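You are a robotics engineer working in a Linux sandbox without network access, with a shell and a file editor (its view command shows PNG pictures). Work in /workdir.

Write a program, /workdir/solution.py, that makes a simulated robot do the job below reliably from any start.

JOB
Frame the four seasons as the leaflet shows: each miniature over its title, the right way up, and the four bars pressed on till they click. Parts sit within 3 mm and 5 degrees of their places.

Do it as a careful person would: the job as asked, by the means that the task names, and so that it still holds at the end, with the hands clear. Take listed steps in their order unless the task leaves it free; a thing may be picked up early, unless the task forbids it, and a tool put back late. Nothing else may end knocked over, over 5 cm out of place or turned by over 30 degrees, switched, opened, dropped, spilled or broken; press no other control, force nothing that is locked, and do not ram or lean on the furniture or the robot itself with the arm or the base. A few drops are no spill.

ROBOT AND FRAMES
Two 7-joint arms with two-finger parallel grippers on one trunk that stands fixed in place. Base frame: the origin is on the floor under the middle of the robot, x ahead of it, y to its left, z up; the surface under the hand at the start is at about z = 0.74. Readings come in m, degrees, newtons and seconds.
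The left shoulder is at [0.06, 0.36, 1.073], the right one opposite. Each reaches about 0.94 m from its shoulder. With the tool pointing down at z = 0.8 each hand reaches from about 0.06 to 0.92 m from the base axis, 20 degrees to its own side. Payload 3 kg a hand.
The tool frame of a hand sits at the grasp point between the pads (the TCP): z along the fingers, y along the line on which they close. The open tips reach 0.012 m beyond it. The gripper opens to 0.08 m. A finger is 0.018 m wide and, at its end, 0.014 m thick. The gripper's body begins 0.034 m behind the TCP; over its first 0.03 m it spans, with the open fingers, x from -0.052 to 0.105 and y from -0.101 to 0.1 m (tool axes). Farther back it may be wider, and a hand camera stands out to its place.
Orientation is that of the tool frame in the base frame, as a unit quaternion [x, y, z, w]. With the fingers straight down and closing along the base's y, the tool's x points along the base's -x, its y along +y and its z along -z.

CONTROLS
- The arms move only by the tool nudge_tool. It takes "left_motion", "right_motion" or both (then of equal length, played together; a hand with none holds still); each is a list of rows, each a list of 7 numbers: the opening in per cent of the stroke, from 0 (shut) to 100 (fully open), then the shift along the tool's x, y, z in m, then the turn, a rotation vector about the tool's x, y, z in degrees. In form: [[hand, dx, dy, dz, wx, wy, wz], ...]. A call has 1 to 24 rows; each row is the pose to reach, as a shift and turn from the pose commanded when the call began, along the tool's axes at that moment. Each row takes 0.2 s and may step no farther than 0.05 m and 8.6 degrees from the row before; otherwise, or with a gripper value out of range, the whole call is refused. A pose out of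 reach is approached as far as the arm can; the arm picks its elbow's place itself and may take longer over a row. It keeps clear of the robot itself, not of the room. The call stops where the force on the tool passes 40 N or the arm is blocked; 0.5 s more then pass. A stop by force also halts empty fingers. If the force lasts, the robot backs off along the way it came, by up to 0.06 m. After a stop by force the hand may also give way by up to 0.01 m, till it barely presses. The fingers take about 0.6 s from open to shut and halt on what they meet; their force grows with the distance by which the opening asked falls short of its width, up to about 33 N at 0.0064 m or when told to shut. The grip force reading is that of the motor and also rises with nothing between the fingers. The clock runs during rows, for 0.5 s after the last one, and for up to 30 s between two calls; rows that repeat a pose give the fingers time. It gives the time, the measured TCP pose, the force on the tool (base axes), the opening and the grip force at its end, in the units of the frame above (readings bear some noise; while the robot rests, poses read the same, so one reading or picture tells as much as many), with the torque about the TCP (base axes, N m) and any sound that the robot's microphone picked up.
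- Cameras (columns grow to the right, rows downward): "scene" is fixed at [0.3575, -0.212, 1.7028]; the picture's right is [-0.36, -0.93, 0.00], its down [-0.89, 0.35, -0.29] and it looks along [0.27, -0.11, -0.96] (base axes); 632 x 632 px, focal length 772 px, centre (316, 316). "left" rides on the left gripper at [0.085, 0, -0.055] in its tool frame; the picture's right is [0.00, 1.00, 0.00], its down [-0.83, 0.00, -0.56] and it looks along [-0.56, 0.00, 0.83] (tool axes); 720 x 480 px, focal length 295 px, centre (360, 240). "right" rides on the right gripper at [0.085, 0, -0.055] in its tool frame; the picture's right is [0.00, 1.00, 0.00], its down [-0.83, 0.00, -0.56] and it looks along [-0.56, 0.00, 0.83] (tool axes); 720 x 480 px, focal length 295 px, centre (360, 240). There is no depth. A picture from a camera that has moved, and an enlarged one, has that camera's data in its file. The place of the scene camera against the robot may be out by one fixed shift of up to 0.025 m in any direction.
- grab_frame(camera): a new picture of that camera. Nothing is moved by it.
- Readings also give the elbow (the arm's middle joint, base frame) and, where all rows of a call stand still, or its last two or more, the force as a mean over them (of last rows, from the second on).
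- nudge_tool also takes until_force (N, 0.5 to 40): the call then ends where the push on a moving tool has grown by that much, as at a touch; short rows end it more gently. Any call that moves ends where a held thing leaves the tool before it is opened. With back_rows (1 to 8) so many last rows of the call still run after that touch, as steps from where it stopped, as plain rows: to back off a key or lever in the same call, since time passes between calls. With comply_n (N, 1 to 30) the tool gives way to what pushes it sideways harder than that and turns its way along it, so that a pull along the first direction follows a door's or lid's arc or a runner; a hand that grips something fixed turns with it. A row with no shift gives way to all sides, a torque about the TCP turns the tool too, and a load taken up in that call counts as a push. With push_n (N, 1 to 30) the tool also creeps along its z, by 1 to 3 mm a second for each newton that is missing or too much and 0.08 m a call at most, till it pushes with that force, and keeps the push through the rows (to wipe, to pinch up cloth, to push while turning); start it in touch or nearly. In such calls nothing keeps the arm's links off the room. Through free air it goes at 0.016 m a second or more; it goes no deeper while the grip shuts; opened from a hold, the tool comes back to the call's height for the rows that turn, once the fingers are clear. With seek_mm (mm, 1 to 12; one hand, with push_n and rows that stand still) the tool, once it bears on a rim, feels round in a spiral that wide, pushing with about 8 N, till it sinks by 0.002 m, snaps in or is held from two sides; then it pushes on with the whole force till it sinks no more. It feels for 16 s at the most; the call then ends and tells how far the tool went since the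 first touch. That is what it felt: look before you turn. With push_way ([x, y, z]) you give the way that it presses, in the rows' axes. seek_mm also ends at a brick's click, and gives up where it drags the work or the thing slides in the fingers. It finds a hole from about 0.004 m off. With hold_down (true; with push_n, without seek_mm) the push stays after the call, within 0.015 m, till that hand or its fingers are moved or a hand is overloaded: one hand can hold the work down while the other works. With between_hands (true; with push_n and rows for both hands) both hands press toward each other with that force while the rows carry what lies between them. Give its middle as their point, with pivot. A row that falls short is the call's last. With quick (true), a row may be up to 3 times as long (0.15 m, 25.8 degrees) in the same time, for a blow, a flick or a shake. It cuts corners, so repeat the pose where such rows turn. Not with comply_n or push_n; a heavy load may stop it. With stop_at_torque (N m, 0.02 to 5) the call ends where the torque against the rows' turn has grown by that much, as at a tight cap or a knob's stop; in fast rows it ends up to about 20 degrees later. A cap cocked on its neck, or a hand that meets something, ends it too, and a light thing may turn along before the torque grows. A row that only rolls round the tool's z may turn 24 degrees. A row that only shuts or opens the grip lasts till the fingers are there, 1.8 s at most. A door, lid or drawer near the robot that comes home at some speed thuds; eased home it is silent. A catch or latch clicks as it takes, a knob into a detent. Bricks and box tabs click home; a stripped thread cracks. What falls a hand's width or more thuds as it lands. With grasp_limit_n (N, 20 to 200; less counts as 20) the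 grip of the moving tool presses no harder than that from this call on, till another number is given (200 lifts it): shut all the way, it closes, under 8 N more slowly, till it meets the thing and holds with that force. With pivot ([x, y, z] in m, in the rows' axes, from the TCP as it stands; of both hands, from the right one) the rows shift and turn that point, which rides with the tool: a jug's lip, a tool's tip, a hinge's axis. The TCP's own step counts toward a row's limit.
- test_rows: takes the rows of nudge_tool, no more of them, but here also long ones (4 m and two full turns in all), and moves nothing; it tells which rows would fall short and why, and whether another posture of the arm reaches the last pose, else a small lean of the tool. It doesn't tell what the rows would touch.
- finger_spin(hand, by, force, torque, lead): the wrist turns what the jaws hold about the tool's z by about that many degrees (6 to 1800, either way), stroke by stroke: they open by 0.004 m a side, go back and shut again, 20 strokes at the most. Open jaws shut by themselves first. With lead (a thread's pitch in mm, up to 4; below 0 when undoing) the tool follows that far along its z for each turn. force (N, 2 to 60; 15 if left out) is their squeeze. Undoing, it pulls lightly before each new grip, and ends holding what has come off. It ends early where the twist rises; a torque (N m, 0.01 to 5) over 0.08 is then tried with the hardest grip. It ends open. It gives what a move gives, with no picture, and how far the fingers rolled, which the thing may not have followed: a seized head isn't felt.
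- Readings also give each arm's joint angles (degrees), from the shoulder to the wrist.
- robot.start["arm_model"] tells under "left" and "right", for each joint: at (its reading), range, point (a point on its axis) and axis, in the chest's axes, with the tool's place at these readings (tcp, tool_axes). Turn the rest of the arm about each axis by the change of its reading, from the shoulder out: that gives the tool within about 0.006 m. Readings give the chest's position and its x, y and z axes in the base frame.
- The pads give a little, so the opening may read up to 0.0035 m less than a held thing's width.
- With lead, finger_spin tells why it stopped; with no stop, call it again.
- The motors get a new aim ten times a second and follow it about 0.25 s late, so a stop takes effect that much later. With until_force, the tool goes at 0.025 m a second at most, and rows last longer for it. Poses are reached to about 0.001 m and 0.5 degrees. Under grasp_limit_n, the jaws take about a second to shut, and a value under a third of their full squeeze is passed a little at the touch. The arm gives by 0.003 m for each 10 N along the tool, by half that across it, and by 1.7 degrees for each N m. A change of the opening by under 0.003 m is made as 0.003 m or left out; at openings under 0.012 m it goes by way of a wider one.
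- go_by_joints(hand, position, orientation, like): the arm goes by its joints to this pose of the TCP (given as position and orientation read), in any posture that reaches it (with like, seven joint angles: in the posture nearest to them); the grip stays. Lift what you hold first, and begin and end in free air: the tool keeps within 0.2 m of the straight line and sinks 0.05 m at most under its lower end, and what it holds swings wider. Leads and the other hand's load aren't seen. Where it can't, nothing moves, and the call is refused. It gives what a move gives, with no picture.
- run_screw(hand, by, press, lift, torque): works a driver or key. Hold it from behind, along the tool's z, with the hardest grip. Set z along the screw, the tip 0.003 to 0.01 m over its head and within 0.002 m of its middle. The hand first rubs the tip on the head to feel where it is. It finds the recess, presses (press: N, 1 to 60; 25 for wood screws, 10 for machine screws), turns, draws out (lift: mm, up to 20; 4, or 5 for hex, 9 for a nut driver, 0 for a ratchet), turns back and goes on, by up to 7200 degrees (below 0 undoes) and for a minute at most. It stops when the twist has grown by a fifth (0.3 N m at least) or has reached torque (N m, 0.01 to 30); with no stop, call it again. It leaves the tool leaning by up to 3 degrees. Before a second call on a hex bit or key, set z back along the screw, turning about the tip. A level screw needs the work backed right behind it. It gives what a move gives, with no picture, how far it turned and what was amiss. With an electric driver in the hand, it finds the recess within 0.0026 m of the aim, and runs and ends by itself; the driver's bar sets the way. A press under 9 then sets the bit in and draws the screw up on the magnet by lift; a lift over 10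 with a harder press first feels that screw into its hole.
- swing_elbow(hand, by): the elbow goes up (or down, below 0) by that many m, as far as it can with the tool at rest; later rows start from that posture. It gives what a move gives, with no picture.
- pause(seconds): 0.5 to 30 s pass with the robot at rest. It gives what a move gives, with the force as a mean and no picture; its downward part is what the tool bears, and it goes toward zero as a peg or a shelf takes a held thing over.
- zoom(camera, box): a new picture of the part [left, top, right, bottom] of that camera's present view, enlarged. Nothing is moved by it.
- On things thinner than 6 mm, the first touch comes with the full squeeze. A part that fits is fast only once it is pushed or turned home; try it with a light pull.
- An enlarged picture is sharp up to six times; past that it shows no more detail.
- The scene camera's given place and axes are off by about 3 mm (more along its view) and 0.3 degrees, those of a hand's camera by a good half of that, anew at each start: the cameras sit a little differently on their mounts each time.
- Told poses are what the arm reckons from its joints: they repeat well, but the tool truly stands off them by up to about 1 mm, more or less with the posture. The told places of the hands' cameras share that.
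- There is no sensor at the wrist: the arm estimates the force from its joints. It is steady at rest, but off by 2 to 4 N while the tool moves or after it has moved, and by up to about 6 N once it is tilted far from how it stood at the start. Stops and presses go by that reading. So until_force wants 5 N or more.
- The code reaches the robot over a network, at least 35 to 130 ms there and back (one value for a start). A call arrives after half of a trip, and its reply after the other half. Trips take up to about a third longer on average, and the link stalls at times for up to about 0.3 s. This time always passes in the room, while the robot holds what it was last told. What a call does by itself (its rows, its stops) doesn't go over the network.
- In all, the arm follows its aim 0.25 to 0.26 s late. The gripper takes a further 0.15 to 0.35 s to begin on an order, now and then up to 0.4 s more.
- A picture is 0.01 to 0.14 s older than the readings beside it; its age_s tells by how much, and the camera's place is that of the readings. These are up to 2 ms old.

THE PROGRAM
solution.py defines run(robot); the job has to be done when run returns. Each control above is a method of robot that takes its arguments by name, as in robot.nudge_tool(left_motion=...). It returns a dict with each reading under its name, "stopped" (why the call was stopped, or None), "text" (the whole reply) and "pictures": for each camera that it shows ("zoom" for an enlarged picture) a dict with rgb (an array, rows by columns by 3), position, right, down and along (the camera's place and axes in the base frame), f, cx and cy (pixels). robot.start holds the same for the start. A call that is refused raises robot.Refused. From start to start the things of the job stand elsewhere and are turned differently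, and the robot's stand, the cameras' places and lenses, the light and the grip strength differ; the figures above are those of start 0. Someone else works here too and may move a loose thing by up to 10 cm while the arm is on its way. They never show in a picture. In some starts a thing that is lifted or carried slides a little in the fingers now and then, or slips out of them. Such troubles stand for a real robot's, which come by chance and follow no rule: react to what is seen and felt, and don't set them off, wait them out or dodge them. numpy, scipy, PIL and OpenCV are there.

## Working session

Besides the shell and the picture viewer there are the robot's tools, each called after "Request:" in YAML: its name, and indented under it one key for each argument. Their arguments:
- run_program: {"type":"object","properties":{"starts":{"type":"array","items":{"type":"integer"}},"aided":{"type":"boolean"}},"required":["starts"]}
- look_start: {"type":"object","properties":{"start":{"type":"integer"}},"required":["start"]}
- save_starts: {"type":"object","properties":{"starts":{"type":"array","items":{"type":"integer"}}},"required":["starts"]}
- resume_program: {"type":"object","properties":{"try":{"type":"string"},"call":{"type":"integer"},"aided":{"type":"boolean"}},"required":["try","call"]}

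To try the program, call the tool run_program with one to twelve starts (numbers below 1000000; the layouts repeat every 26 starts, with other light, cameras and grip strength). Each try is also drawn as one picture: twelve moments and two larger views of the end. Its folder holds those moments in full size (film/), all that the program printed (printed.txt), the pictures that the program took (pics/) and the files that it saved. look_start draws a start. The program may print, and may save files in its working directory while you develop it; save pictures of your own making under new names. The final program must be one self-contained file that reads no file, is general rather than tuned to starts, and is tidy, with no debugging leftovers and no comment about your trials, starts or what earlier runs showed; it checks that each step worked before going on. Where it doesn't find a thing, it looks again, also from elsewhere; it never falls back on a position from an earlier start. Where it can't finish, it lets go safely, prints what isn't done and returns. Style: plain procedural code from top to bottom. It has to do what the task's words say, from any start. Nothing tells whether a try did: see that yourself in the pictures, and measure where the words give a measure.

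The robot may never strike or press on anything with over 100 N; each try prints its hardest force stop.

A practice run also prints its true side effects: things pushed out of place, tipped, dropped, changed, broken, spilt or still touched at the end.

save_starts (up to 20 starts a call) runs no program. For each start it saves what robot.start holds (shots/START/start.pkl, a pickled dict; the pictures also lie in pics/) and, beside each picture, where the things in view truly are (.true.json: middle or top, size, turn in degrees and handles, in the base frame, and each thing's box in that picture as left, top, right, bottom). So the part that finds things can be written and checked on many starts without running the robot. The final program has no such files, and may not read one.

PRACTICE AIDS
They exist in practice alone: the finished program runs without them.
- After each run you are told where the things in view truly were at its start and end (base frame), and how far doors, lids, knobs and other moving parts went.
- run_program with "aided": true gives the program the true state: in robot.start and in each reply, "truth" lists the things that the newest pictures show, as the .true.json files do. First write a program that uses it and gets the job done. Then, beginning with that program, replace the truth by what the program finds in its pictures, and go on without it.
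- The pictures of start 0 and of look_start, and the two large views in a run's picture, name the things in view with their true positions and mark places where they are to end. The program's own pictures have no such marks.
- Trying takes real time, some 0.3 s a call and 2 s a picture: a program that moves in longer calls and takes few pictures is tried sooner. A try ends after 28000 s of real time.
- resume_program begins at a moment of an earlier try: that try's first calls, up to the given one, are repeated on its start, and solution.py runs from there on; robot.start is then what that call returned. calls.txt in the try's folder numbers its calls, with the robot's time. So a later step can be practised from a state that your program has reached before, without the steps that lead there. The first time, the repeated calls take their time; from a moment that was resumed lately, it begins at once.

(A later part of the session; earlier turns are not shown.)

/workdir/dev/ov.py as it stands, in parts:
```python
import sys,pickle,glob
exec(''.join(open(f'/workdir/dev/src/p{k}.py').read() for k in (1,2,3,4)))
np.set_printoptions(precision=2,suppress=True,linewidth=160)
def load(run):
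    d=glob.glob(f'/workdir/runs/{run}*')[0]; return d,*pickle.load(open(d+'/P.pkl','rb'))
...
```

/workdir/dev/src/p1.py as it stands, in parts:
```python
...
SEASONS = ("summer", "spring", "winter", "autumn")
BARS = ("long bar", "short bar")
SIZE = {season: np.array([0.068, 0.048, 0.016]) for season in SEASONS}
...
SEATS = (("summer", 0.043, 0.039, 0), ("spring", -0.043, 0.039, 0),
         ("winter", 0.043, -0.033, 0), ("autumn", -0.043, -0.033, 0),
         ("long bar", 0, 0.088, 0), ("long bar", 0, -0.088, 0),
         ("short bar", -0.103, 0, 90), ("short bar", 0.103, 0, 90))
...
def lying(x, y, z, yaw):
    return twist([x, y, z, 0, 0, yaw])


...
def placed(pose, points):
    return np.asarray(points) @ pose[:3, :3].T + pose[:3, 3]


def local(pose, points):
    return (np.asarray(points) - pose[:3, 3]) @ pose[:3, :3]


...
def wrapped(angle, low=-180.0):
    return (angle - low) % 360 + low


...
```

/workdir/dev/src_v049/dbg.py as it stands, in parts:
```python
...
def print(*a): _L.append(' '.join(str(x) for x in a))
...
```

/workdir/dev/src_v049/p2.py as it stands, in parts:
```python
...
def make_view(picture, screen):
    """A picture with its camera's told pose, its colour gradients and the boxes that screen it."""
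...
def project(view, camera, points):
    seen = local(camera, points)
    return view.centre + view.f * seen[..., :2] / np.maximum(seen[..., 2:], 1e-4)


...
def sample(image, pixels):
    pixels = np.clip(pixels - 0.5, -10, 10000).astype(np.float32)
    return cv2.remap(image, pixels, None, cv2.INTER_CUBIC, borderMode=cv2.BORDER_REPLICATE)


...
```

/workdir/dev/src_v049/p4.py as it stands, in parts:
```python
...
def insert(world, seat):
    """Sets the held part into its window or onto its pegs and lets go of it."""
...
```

Request:
run_program:
  starts: [107,100,101,102,103,104,105,106,108,109,110,111]

```text
start 107: the program ran to its end; ended at 766 s after 412 calls; force stops 0; side effects: none; picture: runs/050_start107/film.png
truly, at the start (base frame, m): frame backboard middle [0.601, -0.2, 0.752], turned 171.0 degrees; autumn miniature middle [0.624, -0.367, 0.748], turned -93.0 degrees; winter miniature middle [0.707, -0.474, 0.748], turned -39.0 degrees; spring miniature middle [0.762, -0.374, 0.748], turned 93.0 degrees; summer miniature middle [0.818, -0.468, 0.748], turned 86.0 degrees; long frame bar middle [0.8, -0.21, 0.752], turned -90.0 degrees; short frame bar middle [0.628, -0.029, 0.752], turned 90.0 degrees; long frame bar middle [0.838, -0.283, 0.752], turned -92.0 degrees; short frame bar middle [0.585, 0.031, 0.752], turned -83.0 degrees; rinsing grid middle [0.615, 0.112, 0.767], turned 90.0 degrees; yellow rinsing cup middle [0.615, 0.195, 0.762], turned 90.0 degrees; rinsing grid middle [0.703, 0.112, 0.767], turned 90.0 degrees
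truly, at the end (base frame, m): frame backboard middle [0.601, -0.2, 0.752], turned 171.0 degrees; autumn miniature middle [0.65, -0.174, 0.762], turned 171.0 degrees; winter miniature middle [0.564, -0.16, 0.762], turned 171.0 degrees; spring miniature middle [0.638, -0.245, 0.762], turned 171.0 degrees; summer miniature middle [0.553, -0.231, 0.762], turned 171.0 degrees; long frame bar middle [0.587, -0.287, 0.766], turned -9.0 degrees; short frame bar middle [0.5, -0.183, 0.766], turned -9.0 degrees; long frame bar middle [0.615, -0.113, 0.766], turned -9.0 degrees; short frame bar middle [0.703, -0.216, 0.766], turned 171.0 degrees; yellow rinsing cup middle [0.615, 0.195, 0.762], turned 90.0 degrees; brush washer base middle [0.675, 0.35, 0.758], turned -90.0 degrees; red ringed brush middle [0.67, 0.483, 0.761], turned -90.0 degrees; yellow ringed brush middle [0.67, 0.514, 0.761], turned -90.0 degrees
The four seasons are framed.

start 100: the program ran to its end; ended at 676 s after 351 calls; force stops 0; side effects: none; picture: runs/050_start100/film.png
truly, at the start (base frame, m): frame backboard middle [0.649, -0.181, 0.752], turned -175.0 degrees; autumn miniature middle [0.5, -0.358, 0.748], turned 58.0 degrees; winter miniature middle [0.612, -0.389, 0.748], turned -50.0 degrees; spring miniature middle [0.835, -0.364, 0.748], turned 19.0 degrees; summer miniature middle [0.815, -0.466, 0.748], turned -136.0 degrees; long frame bar middle [0.853, -0.19, 0.752], turned -90.0 degrees; short frame bar middle [0.767, -0.028, 0.752], turned -94.0 degrees; long frame bar middle [0.893, -0.121, 0.752], turned -90.0 degrees; short frame bar middle [0.693, 0.044, 0.752], turned -74.0 degrees; rinsing grid middle [0.665, 0.112, 0.767], turned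 90.0 degrees; yellow rinsing cup middle [0.665, 0.195, 0.762], turned 90.0 degrees; rinsing grid middle [0.753, 0.112, 0.767], turned 90.0 degrees; blue rinsing cup middle [0.753, 0.195, 0.762], turned 90.0 degrees; rinsing grid middle [0.841, 0.112, 0.767], turned 90.0 degrees; red rinsing cup middle [0.841, 0.195, 0.762], turned 90.0 degrees
truly, at the end (base frame, m): frame backboard middle [0.65, -0.181, 0.752], turned -175.0 degrees; autumn miniature middle [0.69, -0.145, 0.762], turned -175.0 degrees; winter miniature middle [0.604, -0.152, 0.762], turned -175.0 degrees; spring miniature middle [0.697, -0.216, 0.762], turned -175.0 degrees; summer miniature middle [0.611, -0.224, 0.762], turned -175.0 degrees; long frame bar middle [0.642, -0.093, 0.766], turned -175.0 degrees; short frame bar middle [0.547, -0.19, 0.766], turned -175.0 degrees; long frame bar middle [0.658, -0.269, 0.766], turned -175.0 degrees; short frame bar middle [0.753, -0.172, 0.766], turned -175.0 degrees; yellow rinsing cup middle [0.665, 0.195, 0.762], turned 90.0 degrees
Looking again: the winter is no longer where it was.
The four seasons are framed.

start 101: the program ran to its end; ended at 708 s after 367 calls; force stops 0; side effects: none; picture: runs/050_start101/film.png
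truly, at the start (base frame, m): frame backboard middle [0.665, -0.227, 0.752], turned 0.0 degrees; autumn miniature middle [0.559, -0.429, 0.748], turned 1.0 degrees; winter miniature middle [0.648, -0.428, 0.748], turned 63.0 degrees; spring miniature middle [0.857, -0.282, 0.748], turned -93.0 degrees; summer miniature middle [0.826, -0.418, 0.748], turned -28.0 degrees; long frame bar middle [0.842, -0.12, 0.752], turned -76.0 degrees; short frame bar middle [0.704, -0.073, 0.752], turned -112.0 degrees; long frame bar middle [0.909, -0.21, 0.752], turned -89.0 degrees; short frame bar middle [0.655, 0.018, 0.752], turned 84.0 degrees; rinsing grid middle [0.665, 0.112, 0.767], turned 90.0 degrees; yellow rinsing cup middle [0.665, 0.195, 0.762], turned 90.0 degrees
truly, at the end (base frame, m): frame backboard middle [0.665, -0.227, 0.752], turned 0.0 degrees; autumn miniature middle [0.622, -0.26, 0.762], turned 0.0 degrees; winter miniature middle [0.708, -0.259, 0.762], turned 0.0 degrees; spring miniature middle [0.622, -0.188, 0.762], turned 0.0 degrees; summer miniature middle [0.708, -0.187, 0.762], turned 0.0 degrees; long frame bar middle [0.665, -0.139, 0.766], turned -180.0 degrees; short frame bar middle [0.562, -0.227, 0.766], turned 0.0 degrees; long frame bar middle [0.665, -0.315, 0.766], turned 0.0 degrees; short frame bar middle [0.768, -0.227, 0.766], turned -180.0 degrees; yellow rinsing cup middle [0.665, 0.195, 0.762], turned 90.0 degrees
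The four seasons are framed.

start 102: the program ran to its end; ended at 668 s after 351 calls; force stops 0; side effects: none; picture: runs/050_start102/film.png
truly, at the start (base frame, m): frame backboard middle [0.657, -0.195, 0.752], turned -88.0 degrees; autumn miniature middle [0.461, -0.253, 0.748], turned -22.0 degrees; winter miniature middle [0.655, -0.39, 0.748], turned 131.0 degrees; spring miniature middle [0.753, -0.372, 0.748], turned -79.0 degrees; summer miniature middle [0.766, -0.472, 0.748], turned -66.0 degrees; long frame bar middle [0.806, -0.2, 0.752], turned -93.0 degrees; short frame bar middle [0.56, -0.039, 0.752], turned -100.0 degrees; long frame bar middle [0.852, -0.193, 0.752], turned -89.0 degrees; short frame bar middle [0.719, 0.028, 0.752], turned -94.0 degrees; rinsing grid middle [0.615, 0.112, 0.767], turned 90.0 degrees; rinsing grid middle [0.703, 0.112, 0.767], turned 90.0 degrees; yellow rinsing cup middle [0.615, 0.195, 0.762], turned 90.0 degrees; blue rinsing cup middle [0.703, 0.195, 0.762], turned 90.0 degrees; rinsing grid middle [0.791, 0.112, 0.767], turned 90.0 degrees; red rinsing cup middle [0.791, 0.195, 0.762], turned 90.0 degrees
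truly, at the end (base frame, m): frame backboard middle [0.658, -0.195, 0.752], turned -88.0 degrees; autumn miniature middle [0.624, -0.152, 0.762], turned -88.0 degrees; winter miniature middle [0.626, -0.239, 0.762], turned -88.0 degrees; spring miniature middle [0.696, -0.151, 0.762], turned -88.0 degrees; summer miniature middle [0.698, -0.237, 0.762], turned -88.0 degrees; long frame bar middle [0.57, -0.197, 0.766], turned -88.0 degrees; short frame bar middle [0.655, -0.092, 0.766], turned -88.0 degrees; long frame bar middle [0.746, -0.192, 0.766], turned 92.0 degrees; short frame bar middle [0.661, -0.298, 0.766], turned -88.0 degrees; yellow rinsing cup middle [0.615, 0.195, 0.762], turned 90.0 degrees; brush washer base middle [0.675, 0.35, 0.758], turned -90.0 degrees; red ringed brush middle [0.67, 0.483, 0.761], turned -90.0 degrees
Looking again: a move was stopped: stopped in row 6 (right hand): the held thing left the tool; the commanded pose is now the measured one.
Looking again: a move was stopped: stopped in row 7 (right hand): the held thing left the tool; the commanded pose is now the measured one.
The four seasons are framed.

start 103: the program ran to its end; ended at 714 s after 371 calls; force stops 0; side effects: none; picture: runs/050_start103/film.png
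truly, at the start (base frame, m): frame backboard middle [0.617, -0.206, 0.752], turned -94.0 degrees; autumn miniature middle [0.379, -0.418, 0.748], turned 83.0 degrees; winter miniature middle [0.633, -0.389, 0.748], turned 77.0 degrees; spring miniature middle [0.626, -0.476, 0.748], turned 176.0 degrees; summer miniature middle [0.757, -0.381, 0.748], turned 104.0 degrees; long frame bar middle [0.753, -0.195, 0.752], turned -92.0 degrees; short frame bar middle [0.609, -0.03, 0.752], turned -91.0 degrees; long frame bar middle [0.803, -0.21, 0.752], turned -90.0 degrees; short frame bar middle [0.675, 0.012, 0.752], turned -94.0 degrees; rinsing grid middle [0.565, 0.112, 0.767], turned 90.0 degrees; rinsing grid middle [0.653, 0.112, 0.767], turned 90.0 degrees; yellow rinsing cup middle [0.565, 0.195, 0.762], turned 90.0 degrees; blue rinsing cup middle [0.653, 0.195, 0.762], turned 90.0 degrees; rinsing grid middle [0.741, 0.112, 0.767], turned 90.0 degrees; red rinsing cup middle [0.741, 0.195, 0.762], turned 90.0 degrees
truly, at the end (base frame, m): frame backboard middle [0.617, -0.206, 0.752], turned -94.0 degrees; autumn miniature middle [0.588, -0.161, 0.762], turned -94.0 degrees; winter miniature middle [0.581, -0.246, 0.762], turned -94.0 degrees; spring miniature middle [0.66, -0.165, 0.762], turned -94.0 degrees; summer miniature middle [0.654, -0.252, 0.762], turned -94.0 degrees; long frame bar middle [0.53, -0.2, 0.766], turned -94.0 degrees; short frame bar middle [0.61, -0.309, 0.766], turned -94.0 degrees; long frame bar middle [0.705, -0.212, 0.766], turned -94.0 degrees; short frame bar middle [0.624, -0.103, 0.766], turned -94.0 degrees; yellow rinsing cup middle [0.565, 0.195, 0.762], turned 90.0 degrees; brush washer base middle [0.625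, 0.35, 0.758], turned -90.0 degrees; red ringed brush middle [0.62, 0.482, 0.761], turned -90.0 degrees; yellow ringed brush middle [0.62, 0.513, 0.761], turned -90.0 degrees; blue rinsing cup middle [0.653, 0.195, 0.762], turned 90.0 degrees; rinsing grid middle [0.565, 0.112, 0.767], turned 90.0 degrees
Looking again: the spring is no longer where it was.
The four seasons are framed.

start 104: the program ran to its end; ended at 681 s after 371 calls; force stops 0; side effects: none; picture: runs/050_start104/film.png
truly, at the start (base frame, m): frame backboard middle [0.601, -0.242, 0.752], turned -93.0 degrees; autumn miniature middle [0.44, -0.436, 0.748], turned 82.0 degrees; winter miniature middle [0.607, -0.427, 0.748], turned -68.0 degrees; spring miniature middle [0.698, -0.424, 0.748], turned -92.0 degrees; summer miniature middle [0.743, -0.513, 0.748], turned 24.0 degrees; long frame bar middle [0.761, -0.265, 0.752], turned -89.0 degrees; short frame bar middle [0.635, -0.079, 0.752], turned 95.0 degrees; long frame bar middle [0.8, -0.236, 0.752], turned -92.0 degrees; short frame bar middle [0.572, 0.001, 0.752], turned -99.0 degrees; rinsing grid middle [0.565, 0.062, 0.767], turned 90.0 degrees; yellow rinsing cup middle [0.565, 0.145, 0.762], turned 90.0 degrees; rinsing grid middle [0.653, 0.062, 0.767], turned 90.0 degrees; blue rinsing cup middle [0.653, 0.145, 0.762], turned 90.0 degrees; rinsing grid middle [0.741, 0.062, 0.767], turned 90.0 degrees; red rinsing cup middle [0.741, 0.145, 0.762], turned 90.0 degrees; brush washer base middle [0.625, 0.3, 0.758], turned -90.0 degrees
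truly, at the end (base frame, m): frame backboard middle [0.601, -0.241, 0.752], turned -93.0 degrees; autumn miniature middle [0.571, -0.197, 0.762], turned -93.0 degrees; winter miniature middle [0.566, -0.283, 0.762], turned -93.0 degrees; spring miniature middle [0.643, -0.2, 0.762], turned -93.0 degrees; summer miniature middle [0.638, -0.286, 0.762], turned -93.0 degrees; long frame bar middle [0.513, -0.237, 0.766], turned 87.0 degrees; short frame bar middle [0.596, -0.344, 0.766], turned 87.0 degrees; long frame bar middle [0.689, -0.246, 0.766], turned -93.0 degrees; short frame bar middle [0.606, -0.139, 0.766], turned -93.0 degrees; red ringed brush middle [0.62, 0.433, 0.761], turned -90.0 degrees; yellow ringed brush middle [0.62, 0.464, 0.761], turned -90.0 degrees; brush washer base middle [0.625, 0.3, 0.758], turned -90.0 degrees; yellow rinsing cup middle [0.565, 0.145, 0.762], turned 90.0 degrees; brush rest middle [0.62, 0.51, 0.751], turned -90.0 degrees
The four seasons are framed.

start 105: the program ran to its end; ended at 595 s after 307 calls; force stops 0; side effects: none; picture: runs/050_start105/film.png
truly, at the start (base frame, m): frame backboard middle [0.58, -0.241, 0.752], turned -96.0 degrees; autumn miniature middle [0.475, -0.517, 0.748], turned 118.0 degrees; winter miniature middle [0.615, -0.471, 0.748], turned -45.0 degrees; spring miniature middle [0.714, -0.449, 0.748], turned -85.0 degrees; summer miniature middle [0.767, -0.362, 0.748], turned 95.0 degrees; long frame bar middle [0.735, -0.176, 0.752], turned 94.0 degrees; short frame bar middle [0.579, -0.084, 0.752], turned -94.0 degrees; long frame bar middle [0.789, -0.16, 0.752], turned 97.0 degrees; short frame bar middle [0.611, -0.001, 0.752], turned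 -89.0 degrees; rinsing grid middle [0.565, 0.062, 0.767], turned 90.0 degrees; yellow rinsing cup middle [0.565, 0.145, 0.762], turned 90.0 degrees; rinsing grid middle [0.653, 0.062, 0.767], turned 90.0 degrees; blue rinsing cup middle [0.653, 0.145, 0.762], turned 90.0 degrees
truly, at the end (base frame, m): frame backboard middle [0.58, -0.241, 0.752], turned -96.0 degrees; autumn miniature middle [0.552, -0.195, 0.762], turned -96.0 degrees; winter miniature middle [0.543, -0.28, 0.762], turned -96.0 degrees; spring miniature middle [0.624, -0.202, 0.762], turned -96.0 degrees; summer miniature middle [0.615, -0.287, 0.762], turned -96.0 degrees; long frame bar middle [0.493, -0.232, 0.766], turned 84.0 degrees; short frame bar middle [0.57, -0.343, 0.766], turned -96.0 degrees; long frame bar middle [0.668, -0.25, 0.766], turned -96.0 degrees; short frame bar middle [0.591, -0.138, 0.766], turned -96.0 degrees; red ringed brush middle [0.62, 0.432, 0.761], turned -90.0 degrees; yellow ringed brush middle [0.62, 0.463, 0.761], turned -90.0 degrees; brush washer base middle [0.625, 0.3, 0.758], turned -90.0 degrees; yellow rinsing cup middle [0.565, 0.145, 0.762], turned 90.0 degrees; brush rest middle [0.62, 0.51, 0.751], turned -90.0 degrees
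The four seasons are framed.

start 106: the program ran to its end; ended at 637 s after 325 calls; force stops 0; side effects: none; picture: runs/050_start106/film.png
truly, at the start (base frame, m): frame backboard middle [0.627, -0.247, 0.752], turned 1.0 degrees; autumn miniature middle [0.598, -0.441, 0.748], turned -113.0 degrees; winter miniature middle [0.708, -0.467, 0.748], turned 62.0 degrees; spring miniature middle [0.805, -0.427, 0.748], turned -92.0 degrees; summer miniature middle [0.817, -0.52, 0.748], turned 21.0 degrees; long frame bar middle [0.833, -0.26, 0.752], turned -98.0 degrees; short frame bar middle [0.698, -0.089, 0.752], turned -81.0 degrees; long frame bar middle [0.904, -0.242, 0.752], turned -91.0 degrees; short frame bar middle [0.73, -0.027, 0.752], turned 85.0 degrees; rinsing grid middle [0.665, 0.062, 0.767], turned 90.0 degrees; yellow rinsing cup middle [0.665, 0.145, 0.762], turned 90.0 degrees; rinsing grid middle [0.753, 0.062, 0.767], turned 90.0 degrees; blue rinsing cup middle [0.753, 0.145, 0.762], turned 90.0 degrees; rinsing grid middle [0.841, 0.062, 0.767], turned 90.0 degrees; red rinsing cup middle [0.841, 0.145, 0.762], turned 90.0 degrees; brush washer base middle [0.725, 0.3, 0.758], turned -90.0 degrees
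truly, at the end (base frame, m): frame backboard middle [0.627, -0.247, 0.752], turned 1.0 degrees; autumn miniature middle [0.585, -0.28, 0.762], turned 1.0 degrees; winter miniature middle [0.671, -0.279, 0.762], turned 1.0 degrees; spring miniature middle [0.584, -0.209, 0.762], turned 1.0 degrees; summer miniature middle [0.67, -0.207, 0.762], turned 1.0 degrees; long frame bar middle [0.626, -0.159, 0.766], turned -179.0 degrees; short frame bar middle [0.524, -0.249, 0.766], turned 1.0 degrees; long frame bar middle [0.629, -0.335, 0.766], turned 1.0 degrees; short frame bar middle [0.73, -0.245, 0.766], turned -179.0 degrees
Looking again: the summer is no longer where it was.
The four seasons are framed.

start 108: the program ran to its end; ended at 652 s after 344 calls; force stops 0; side effects: none; picture: runs/050_start108/film.png
truly, at the start (base frame, m): frame backboard middle [0.539, -0.22, 0.752], turned 30.0 degrees; autumn miniature middle [0.567, -0.431, 0.748], turned -172.0 degrees; winter miniature middle [0.662, -0.477, 0.748], turned 37.0 degrees; spring miniature middle [0.753, -0.401, 0.748], turned -98.0 degrees; summer miniature middle [0.837, -0.421, 0.748], turned 100.0 degrees; long frame bar middle [0.782, -0.207, 0.752], turned -79.0 degrees; short frame bar middle [0.713, -0.049, 0.752], turned -94.0 degrees; long frame bar middle [0.849, -0.214, 0.752], turned -90.0 degrees; short frame bar middle [0.739, 0.026, 0.752], turned -68.0 degrees; rinsing grid middle [0.615, 0.112, 0.767], turned 90.0 degrees; rinsing grid middle [0.703, 0.112, 0.767], turned 90.0 degrees; yellow rinsing cup middle [0.615, 0.195, 0.762], turned 90.0 degrees; blue rinsing cup middle [0.703, 0.195, 0.762], turned 90.0 degrees; rinsing grid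 middle [0.791, 0.112, 0.767], turned 90.0 degrees; red rinsing cup middle [0.791, 0.195, 0.762], turned 90.0 degrees; black thumb nut middle [0.82, 0.265, 0.748], turned 90.0 degrees
truly, at the end (base frame, m): frame backboard middle [0.539, -0.22, 0.752], turned 30.0 degrees; autumn miniature middle [0.518, -0.27, 0.762], turned 30.0 degrees; winter miniature middle [0.593, -0.227, 0.762], turned 29.0 degrees; spring miniature middle [0.482, -0.207, 0.762], turned 30.0 degrees; summer miniature middle [0.557, -0.165, 0.762], turned 29.0 degrees; long frame bar middle [0.496, -0.144, 0.766], turned 30.0 degrees; short frame bar middle [0.45, -0.271, 0.766], turned 30.0 degrees; long frame bar middle [0.583, -0.297, 0.766], turned 30.0 degrees; short frame bar middle [0.629, -0.17, 0.766], turned 30.0 degrees; yellow rinsing cup middle [0.615, 0.195, 0.762], turned 90.0 degrees; brush washer base middle [0.675, 0.35, 0.758], turned -90.0 degrees
Looking again: a move was stopped: stopped in row 7 (right hand): the held thing left the tool; the commanded pose is now the measured one.
The four seasons are framed.

start 109: the program ran to its end; ended at 713 s after 355 calls; force stops 0; side effects: none; picture: runs/050_start109/film.png
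truly, at the start (base frame, m): frame backboard middle [0.671, -0.227, 0.752], turned -90.0 degrees; autumn miniature middle [0.508, -0.226, 0.748], turned 113.0 degrees; winter miniature middle [0.503, -0.43, 0.748], turned -114.0 degrees; spring miniature middle [0.719, -0.435, 0.748], turned 5.0 degrees; summer miniature middle [0.812, -0.444, 0.748], turned 89.0 degrees; long frame bar middle [0.81, -0.209, 0.752], turned -93.0 degrees; short frame bar middle [0.681, -0.079, 0.752], turned -90.0 degrees; long frame bar middle [0.853, -0.21, 0.752], turned -90.0 degrees; short frame bar middle [0.711, -0.03, 0.752], turned -98.0 degrees; rinsing grid middle [0.615, 0.112, 0.767], turned 90.0 degrees; yellow rinsing cup middle [0.615, 0.195, 0.762], turned 90.0 degrees; rinsing grid middle [0.703, 0.112, 0.767], turned 90.0 degrees
truly, at the end (base frame, m): frame backboard middle [0.671, -0.227, 0.752], turned -90.0 degrees; autumn miniature middle [0.638, -0.184, 0.762], turned -90.0 degrees; winter miniature middle [0.639, -0.27, 0.762], turned -90.0 degrees; spring miniature middle [0.711, -0.183, 0.762], turned -90.0 degrees; summer miniature middle [0.711, -0.27, 0.762], turned -90.0 degrees; long frame bar middle [0.583, -0.227, 0.766], turned -90.0 degrees; short frame bar middle [0.671, -0.124, 0.766], turned -90.0 degrees; long frame bar middle [0.759, -0.227, 0.766], turned 90.0 degrees; short frame bar middle [0.672, -0.33, 0.766], turned -90.0 degrees; yellow rinsing cup middle [0.615, 0.195, 0.762], turned 90.0 degrees; brush washer base middle [0.675, 0.35, 0.758], turned -90.0 degrees; red ringed brush middle [0.67, 0.483, 0.761], turned -90.0 degrees; yellow ringed brush middle [0.67, 0.514, 0.761], turned -90.0 degrees
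Looking again: a move was stopped: stopped in row 7 (right hand): the held thing left the tool; the commanded pose is now the measured one.
The four seasons are framed.

start 110: the program ran to its end; ended at 616 s after 318 calls; force stops 0; side effects: none; picture: runs/050_start110/film.png
truly, at the start (base frame, m): frame backboard middle [0.663, -0.199, 0.752], turned -94.0 degrees; autumn miniature middle [0.547, -0.411, 0.748], turned -75.0 degrees; winter miniature middle [0.666, -0.391, 0.748], turned 38.0 degrees; spring miniature middle [0.773, -0.474, 0.748], turned 33.0 degrees; summer miniature middle [0.818, -0.383, 0.748], turned 88.0 degrees; long frame bar middle [0.81, -0.202, 0.752], turned -92.0 degrees; short frame bar middle [0.723, -0.021, 0.752], turned -80.0 degrees; long frame bar middle [0.853, -0.191, 0.752], turned -94.0 degrees; short frame bar middle [0.722, 0.037, 0.752], turned -87.0 degrees; rinsing grid middle [0.615, 0.112, 0.767], turned 90.0 degrees; yellow rinsing cup middle [0.615, 0.195, 0.762], turned 90.0 degrees; rinsing grid middle [0.703, 0.112, 0.767], turned 90.0 degrees; blue rinsing cup middle [0.703, 0.195, 0.762], turned 90.0 degrees; rinsing grid middle [0.791, 0.112, 0.767], turned 90.0 degrees; red rinsing cup middle [0.791, 0.195, 0.762], turned 90.0 degrees
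truly, at the end (base frame, m): frame backboard middle [0.662, -0.199, 0.752], turned -94.0 degrees; autumn miniature middle [0.633, -0.154, 0.762], turned -94.0 degrees; winter miniature middle [0.627, -0.239, 0.762], turned -94.0 degrees; spring miniature middle [0.705, -0.159, 0.762], turned -94.0 degrees; summer miniature middle [0.699, -0.245, 0.762], turned -94.0 degrees; long frame bar middle [0.575, -0.193, 0.766], turned -94.0 degrees; short frame bar middle [0.655, -0.302, 0.766], turned -94.0 degrees; long frame bar middle [0.75, -0.205, 0.766], turned -94.0 degrees; short frame bar middle [0.669, -0.096, 0.766], turned -94.0 degrees; yellow rinsing cup middle [0.615, 0.195, 0.762], turned 90.0 degrees; brush washer base middle [0.675, 0.35, 0.758], turned -90.0 degrees; red ringed brush middle [0.67, 0.482, 0.761], turned -90.0 degrees; yellow ringed brush middle [0.67, 0.513, 0.761], turned -90.0 degrees
Looking again: the spring is no longer where it was.
The four seasons are framed.

start 111: the program ran to its end; ended at 686 s after 363 calls; force stops 0; side effects: none; picture: runs/050_start111/film.png
truly, at the start (base frame, m): frame backboard middle [0.592, -0.261, 0.752], turned 157.0 degrees; autumn miniature middle [0.575, -0.459, 0.748], turned 91.0 degrees; winter miniature middle [0.724, -0.495, 0.748], turned 145.0 degrees; spring miniature middle [0.86, -0.415, 0.748], turned -153.0 degrees; summer miniature middle [0.829, -0.508, 0.748], turned -166.0 degrees; long frame bar middle [0.768, -0.229, 0.752], turned -94.0 degrees; short frame bar middle [0.78, -0.082, 0.752], turned 83.0 degrees; long frame bar middle [0.848, -0.248, 0.752], turned -101.0 degrees; short frame bar middle [0.754, -0.005, 0.752], turned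 -101.0 degrees; rinsing grid middle [0.665, 0.062, 0.767], turned 90.0 degrees; yellow rinsing cup middle [0.665, 0.145, 0.762], turned 90.0 degrees; rinsing grid middle [0.753, 0.062, 0.767], turned 90.0 degrees; blue rinsing cup middle [0.753, 0.145, 0.762], turned 90.0 degrees; rinsing grid middle [0.841, 0.062, 0.767], turned 90.0 degrees
truly, at the end (base frame, m): frame backboard middle [0.592, -0.262, 0.752], turned 157.0 degrees; autumn miniature middle [0.645, -0.249, 0.762], turned 157.0 degrees; winter miniature middle [0.565, -0.215, 0.762], turned 157.0 degrees; spring miniature middle [0.617, -0.315, 0.762], turned 157.0 degrees; summer miniature middle [0.538, -0.281, 0.762], turned 157.0 degrees; long frame bar middle [0.558, -0.343, 0.766], turned 157.0 degrees; short frame bar middle [0.497, -0.222, 0.766], turned -23.0 degrees; long frame bar middle [0.626, -0.181, 0.766], turned -23.0 degrees; short frame bar middle [0.687, -0.302, 0.766], turned 157.0 degrees
Looking again: a move was stopped: stopped in row 8 (right hand): the held thing left the tool; the commanded pose is now the measured one.
The four seasons are framed.
```

```bash
cd /workdir; ls runs/050_start102 runs/050_start102/film | head -40; ls runs/050_start102/pics | tail -4
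```

```text
runs/050_start102:
calls.txt
film
film.png
pics
printed.txt
solution.py

runs/050_start102/film:
00_0s.png
01_25s.png
02_47s.png
03_93s.png
04_118s.png
05_154s.png
06_199s.png
07_251s.png
08_320s.png
09_450s.png
10_560s.png
11_668s.png
389_right.json
389_right.png
398_zoom.json
398_zoom.png
```

View /workdir/runs/050_start102/film.png

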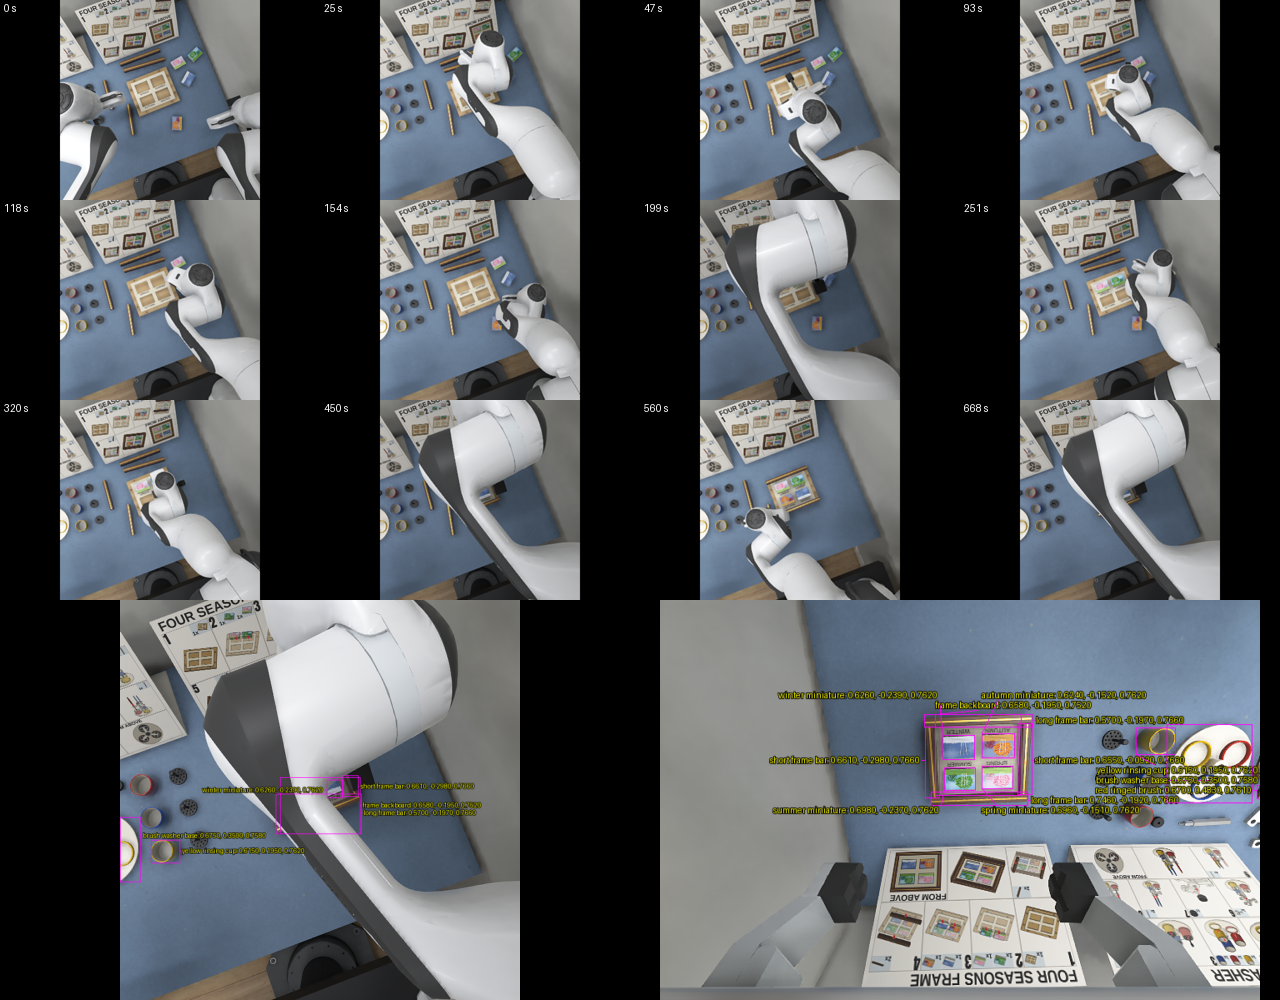

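```bash
cd /workdir; cat > dev/t32.py <<'E'
import sys,json; sys.path.insert(0,'/workdir/dev')
from ov import *
# board, autumn, winter, spring, summer, then the bars (x, y, turn), as reported at the end
T={107:"601 -200 171|650 -174 171|564 -160 171|638 -245 171|553 -231 171|587 -287 -9|500 -183 -9|615 -113 -9|703 -216 171",
100:"650 -181 -175|690 -145 -175|604 -152 -175|697 -216 -175|611 -224 -175|642 -93 -175|547 -190 -175|658 -269 -175|753 -172 -175",
101:"665 -227 0|622 -260 0|708 -259 0|622 -188 0|708 -187 0|665 -139 -180|562 -227 0|665 -315 0|768 -227 -180",
102:"658 -195 -88|624 -152 -88|626 -239 -88|696 -151 -88|698 -237 -88|570 -197 -88|655 -92 -88|746 -192 92|661 -298 -88",
103:"617 -206 -94|588 -161 -94|581 -246 -94|660 -165 -94|654 -252 -94|530 -200 -94|610 -309 -94|705 -212 -94|624 -103 -94",
104:"601 -241 -93|571 -197 -93|566 -283 -93|643 -200 -93|638 -286 -93|513 -237 87|596 -344 87|689 -246 -93|606 -139 -93",
105:"580 -241 -96|552 -195 -96|543 -280 -96|624 -202 -96|615 -287 -96|493 -232 84|570 -343 -96|668 -250 -96|591 -138 -96",
106:"627 -247 1|585 -280 1|671 -279 1|584 -209 1|670 -207 1|626 -159 -179|524 -249 1|629 -335 1|730 -245 -179",
108:"539 -220 30|518 -270 30|593 -227 29|482 -207 30|557 -165 29|496 -144 30|450 -271 30|583 -297 30|629 -170 30",
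109:"671 -227 -90|638 -184 -90|639 -270 -90|711 -183 -90|711 -270 -90|583 -227 -90|671 -124 -90|759 -227 90|672 -330 -90",
110:"662 -199 -94|633 -154 -94|627 -239 -94|705 -159 -94|699 -245 -94|575 -193 -94|655 -302 -94|750 -205 -94|669 -96 -94",
111:"592 -262 157|645 -249 157|565 -215 157|617 -315 157|538 -281 157|558 -343 157|497 -222 -23|626 -181 -23|687 -302 157"}
ims=[]
for st,t in T.items():
    r=np.array([[float(v) for v in p.split()] for p in t.split('|')]); B=lying(*r[0,:2]/1e3,.74,r[0,2]); e=[];a=[]
    for k,(x,y,yaw) in zip(('autumn','winter','spring','summer','long bar','short bar','long bar','short bar'),r[1:]):
        q=local(B,[x/1e3,y/1e3,.74])[:2]; e.append(min(np.linalg.norm(q-s[1:3]) for s in SEATS if s[0]==k)*1e3)
        a.append(abs(wrapped(yaw-r[0,2])) if k in SEASONS else abs((yaw-r[0,2]+90)%180-90))
    print(st,'worst mm',round(max(e),1),'worst deg',max(a))
    f=sorted(glob.glob(f'/workdir/runs/050_start{st}/pics/*_zoom.png'))[-1]; j=json.load(open(f[:-4]+'.json'))
    j=j.get('camera',j) if isinstance(j.get('camera'),dict) else j
    v=make_view(dict(j,rgb=cv2.imread(f)),[])
    x,y=np.meshgrid(np.linspace(-.125,.125,360),np.linspace(.11,-.11,316))
    im=sample(v.rgb,project(v,v.told,placed(B,np.stack([x,y,x*0+.025],-1)))).clip(0,255).astype('u1')
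    cv2.putText(im,str(st),(3,14),0,.5,(255,255,255),1); ims.append(im)
cv2.imwrite('/workdir/dev/final12.png',np.vstack([np.hstack(ims[k:k+4]) for k in (0,4,8)]))
E
python dev/t32.py
```

```text
107 worst mm 1.4 worst deg 0.0
100 worst mm 0.8 worst deg 0.0
101 worst mm 1.0 worst deg 0.0
102 worst mm 1.3 worst deg 0.0
103 worst mm 1.4 worst deg 0.0
104 worst mm 1.0 worst deg 0.0
105 worst mm 1.1 worst deg 0.0
106 worst mm 0.9 worst deg 0.0
108 worst mm 1.7 worst deg 1.0
109 worst mm 1.4 worst deg 0.0
110 worst mm 1.2 worst deg 0.0
111 worst mm 0.8 worst deg 0.0
```

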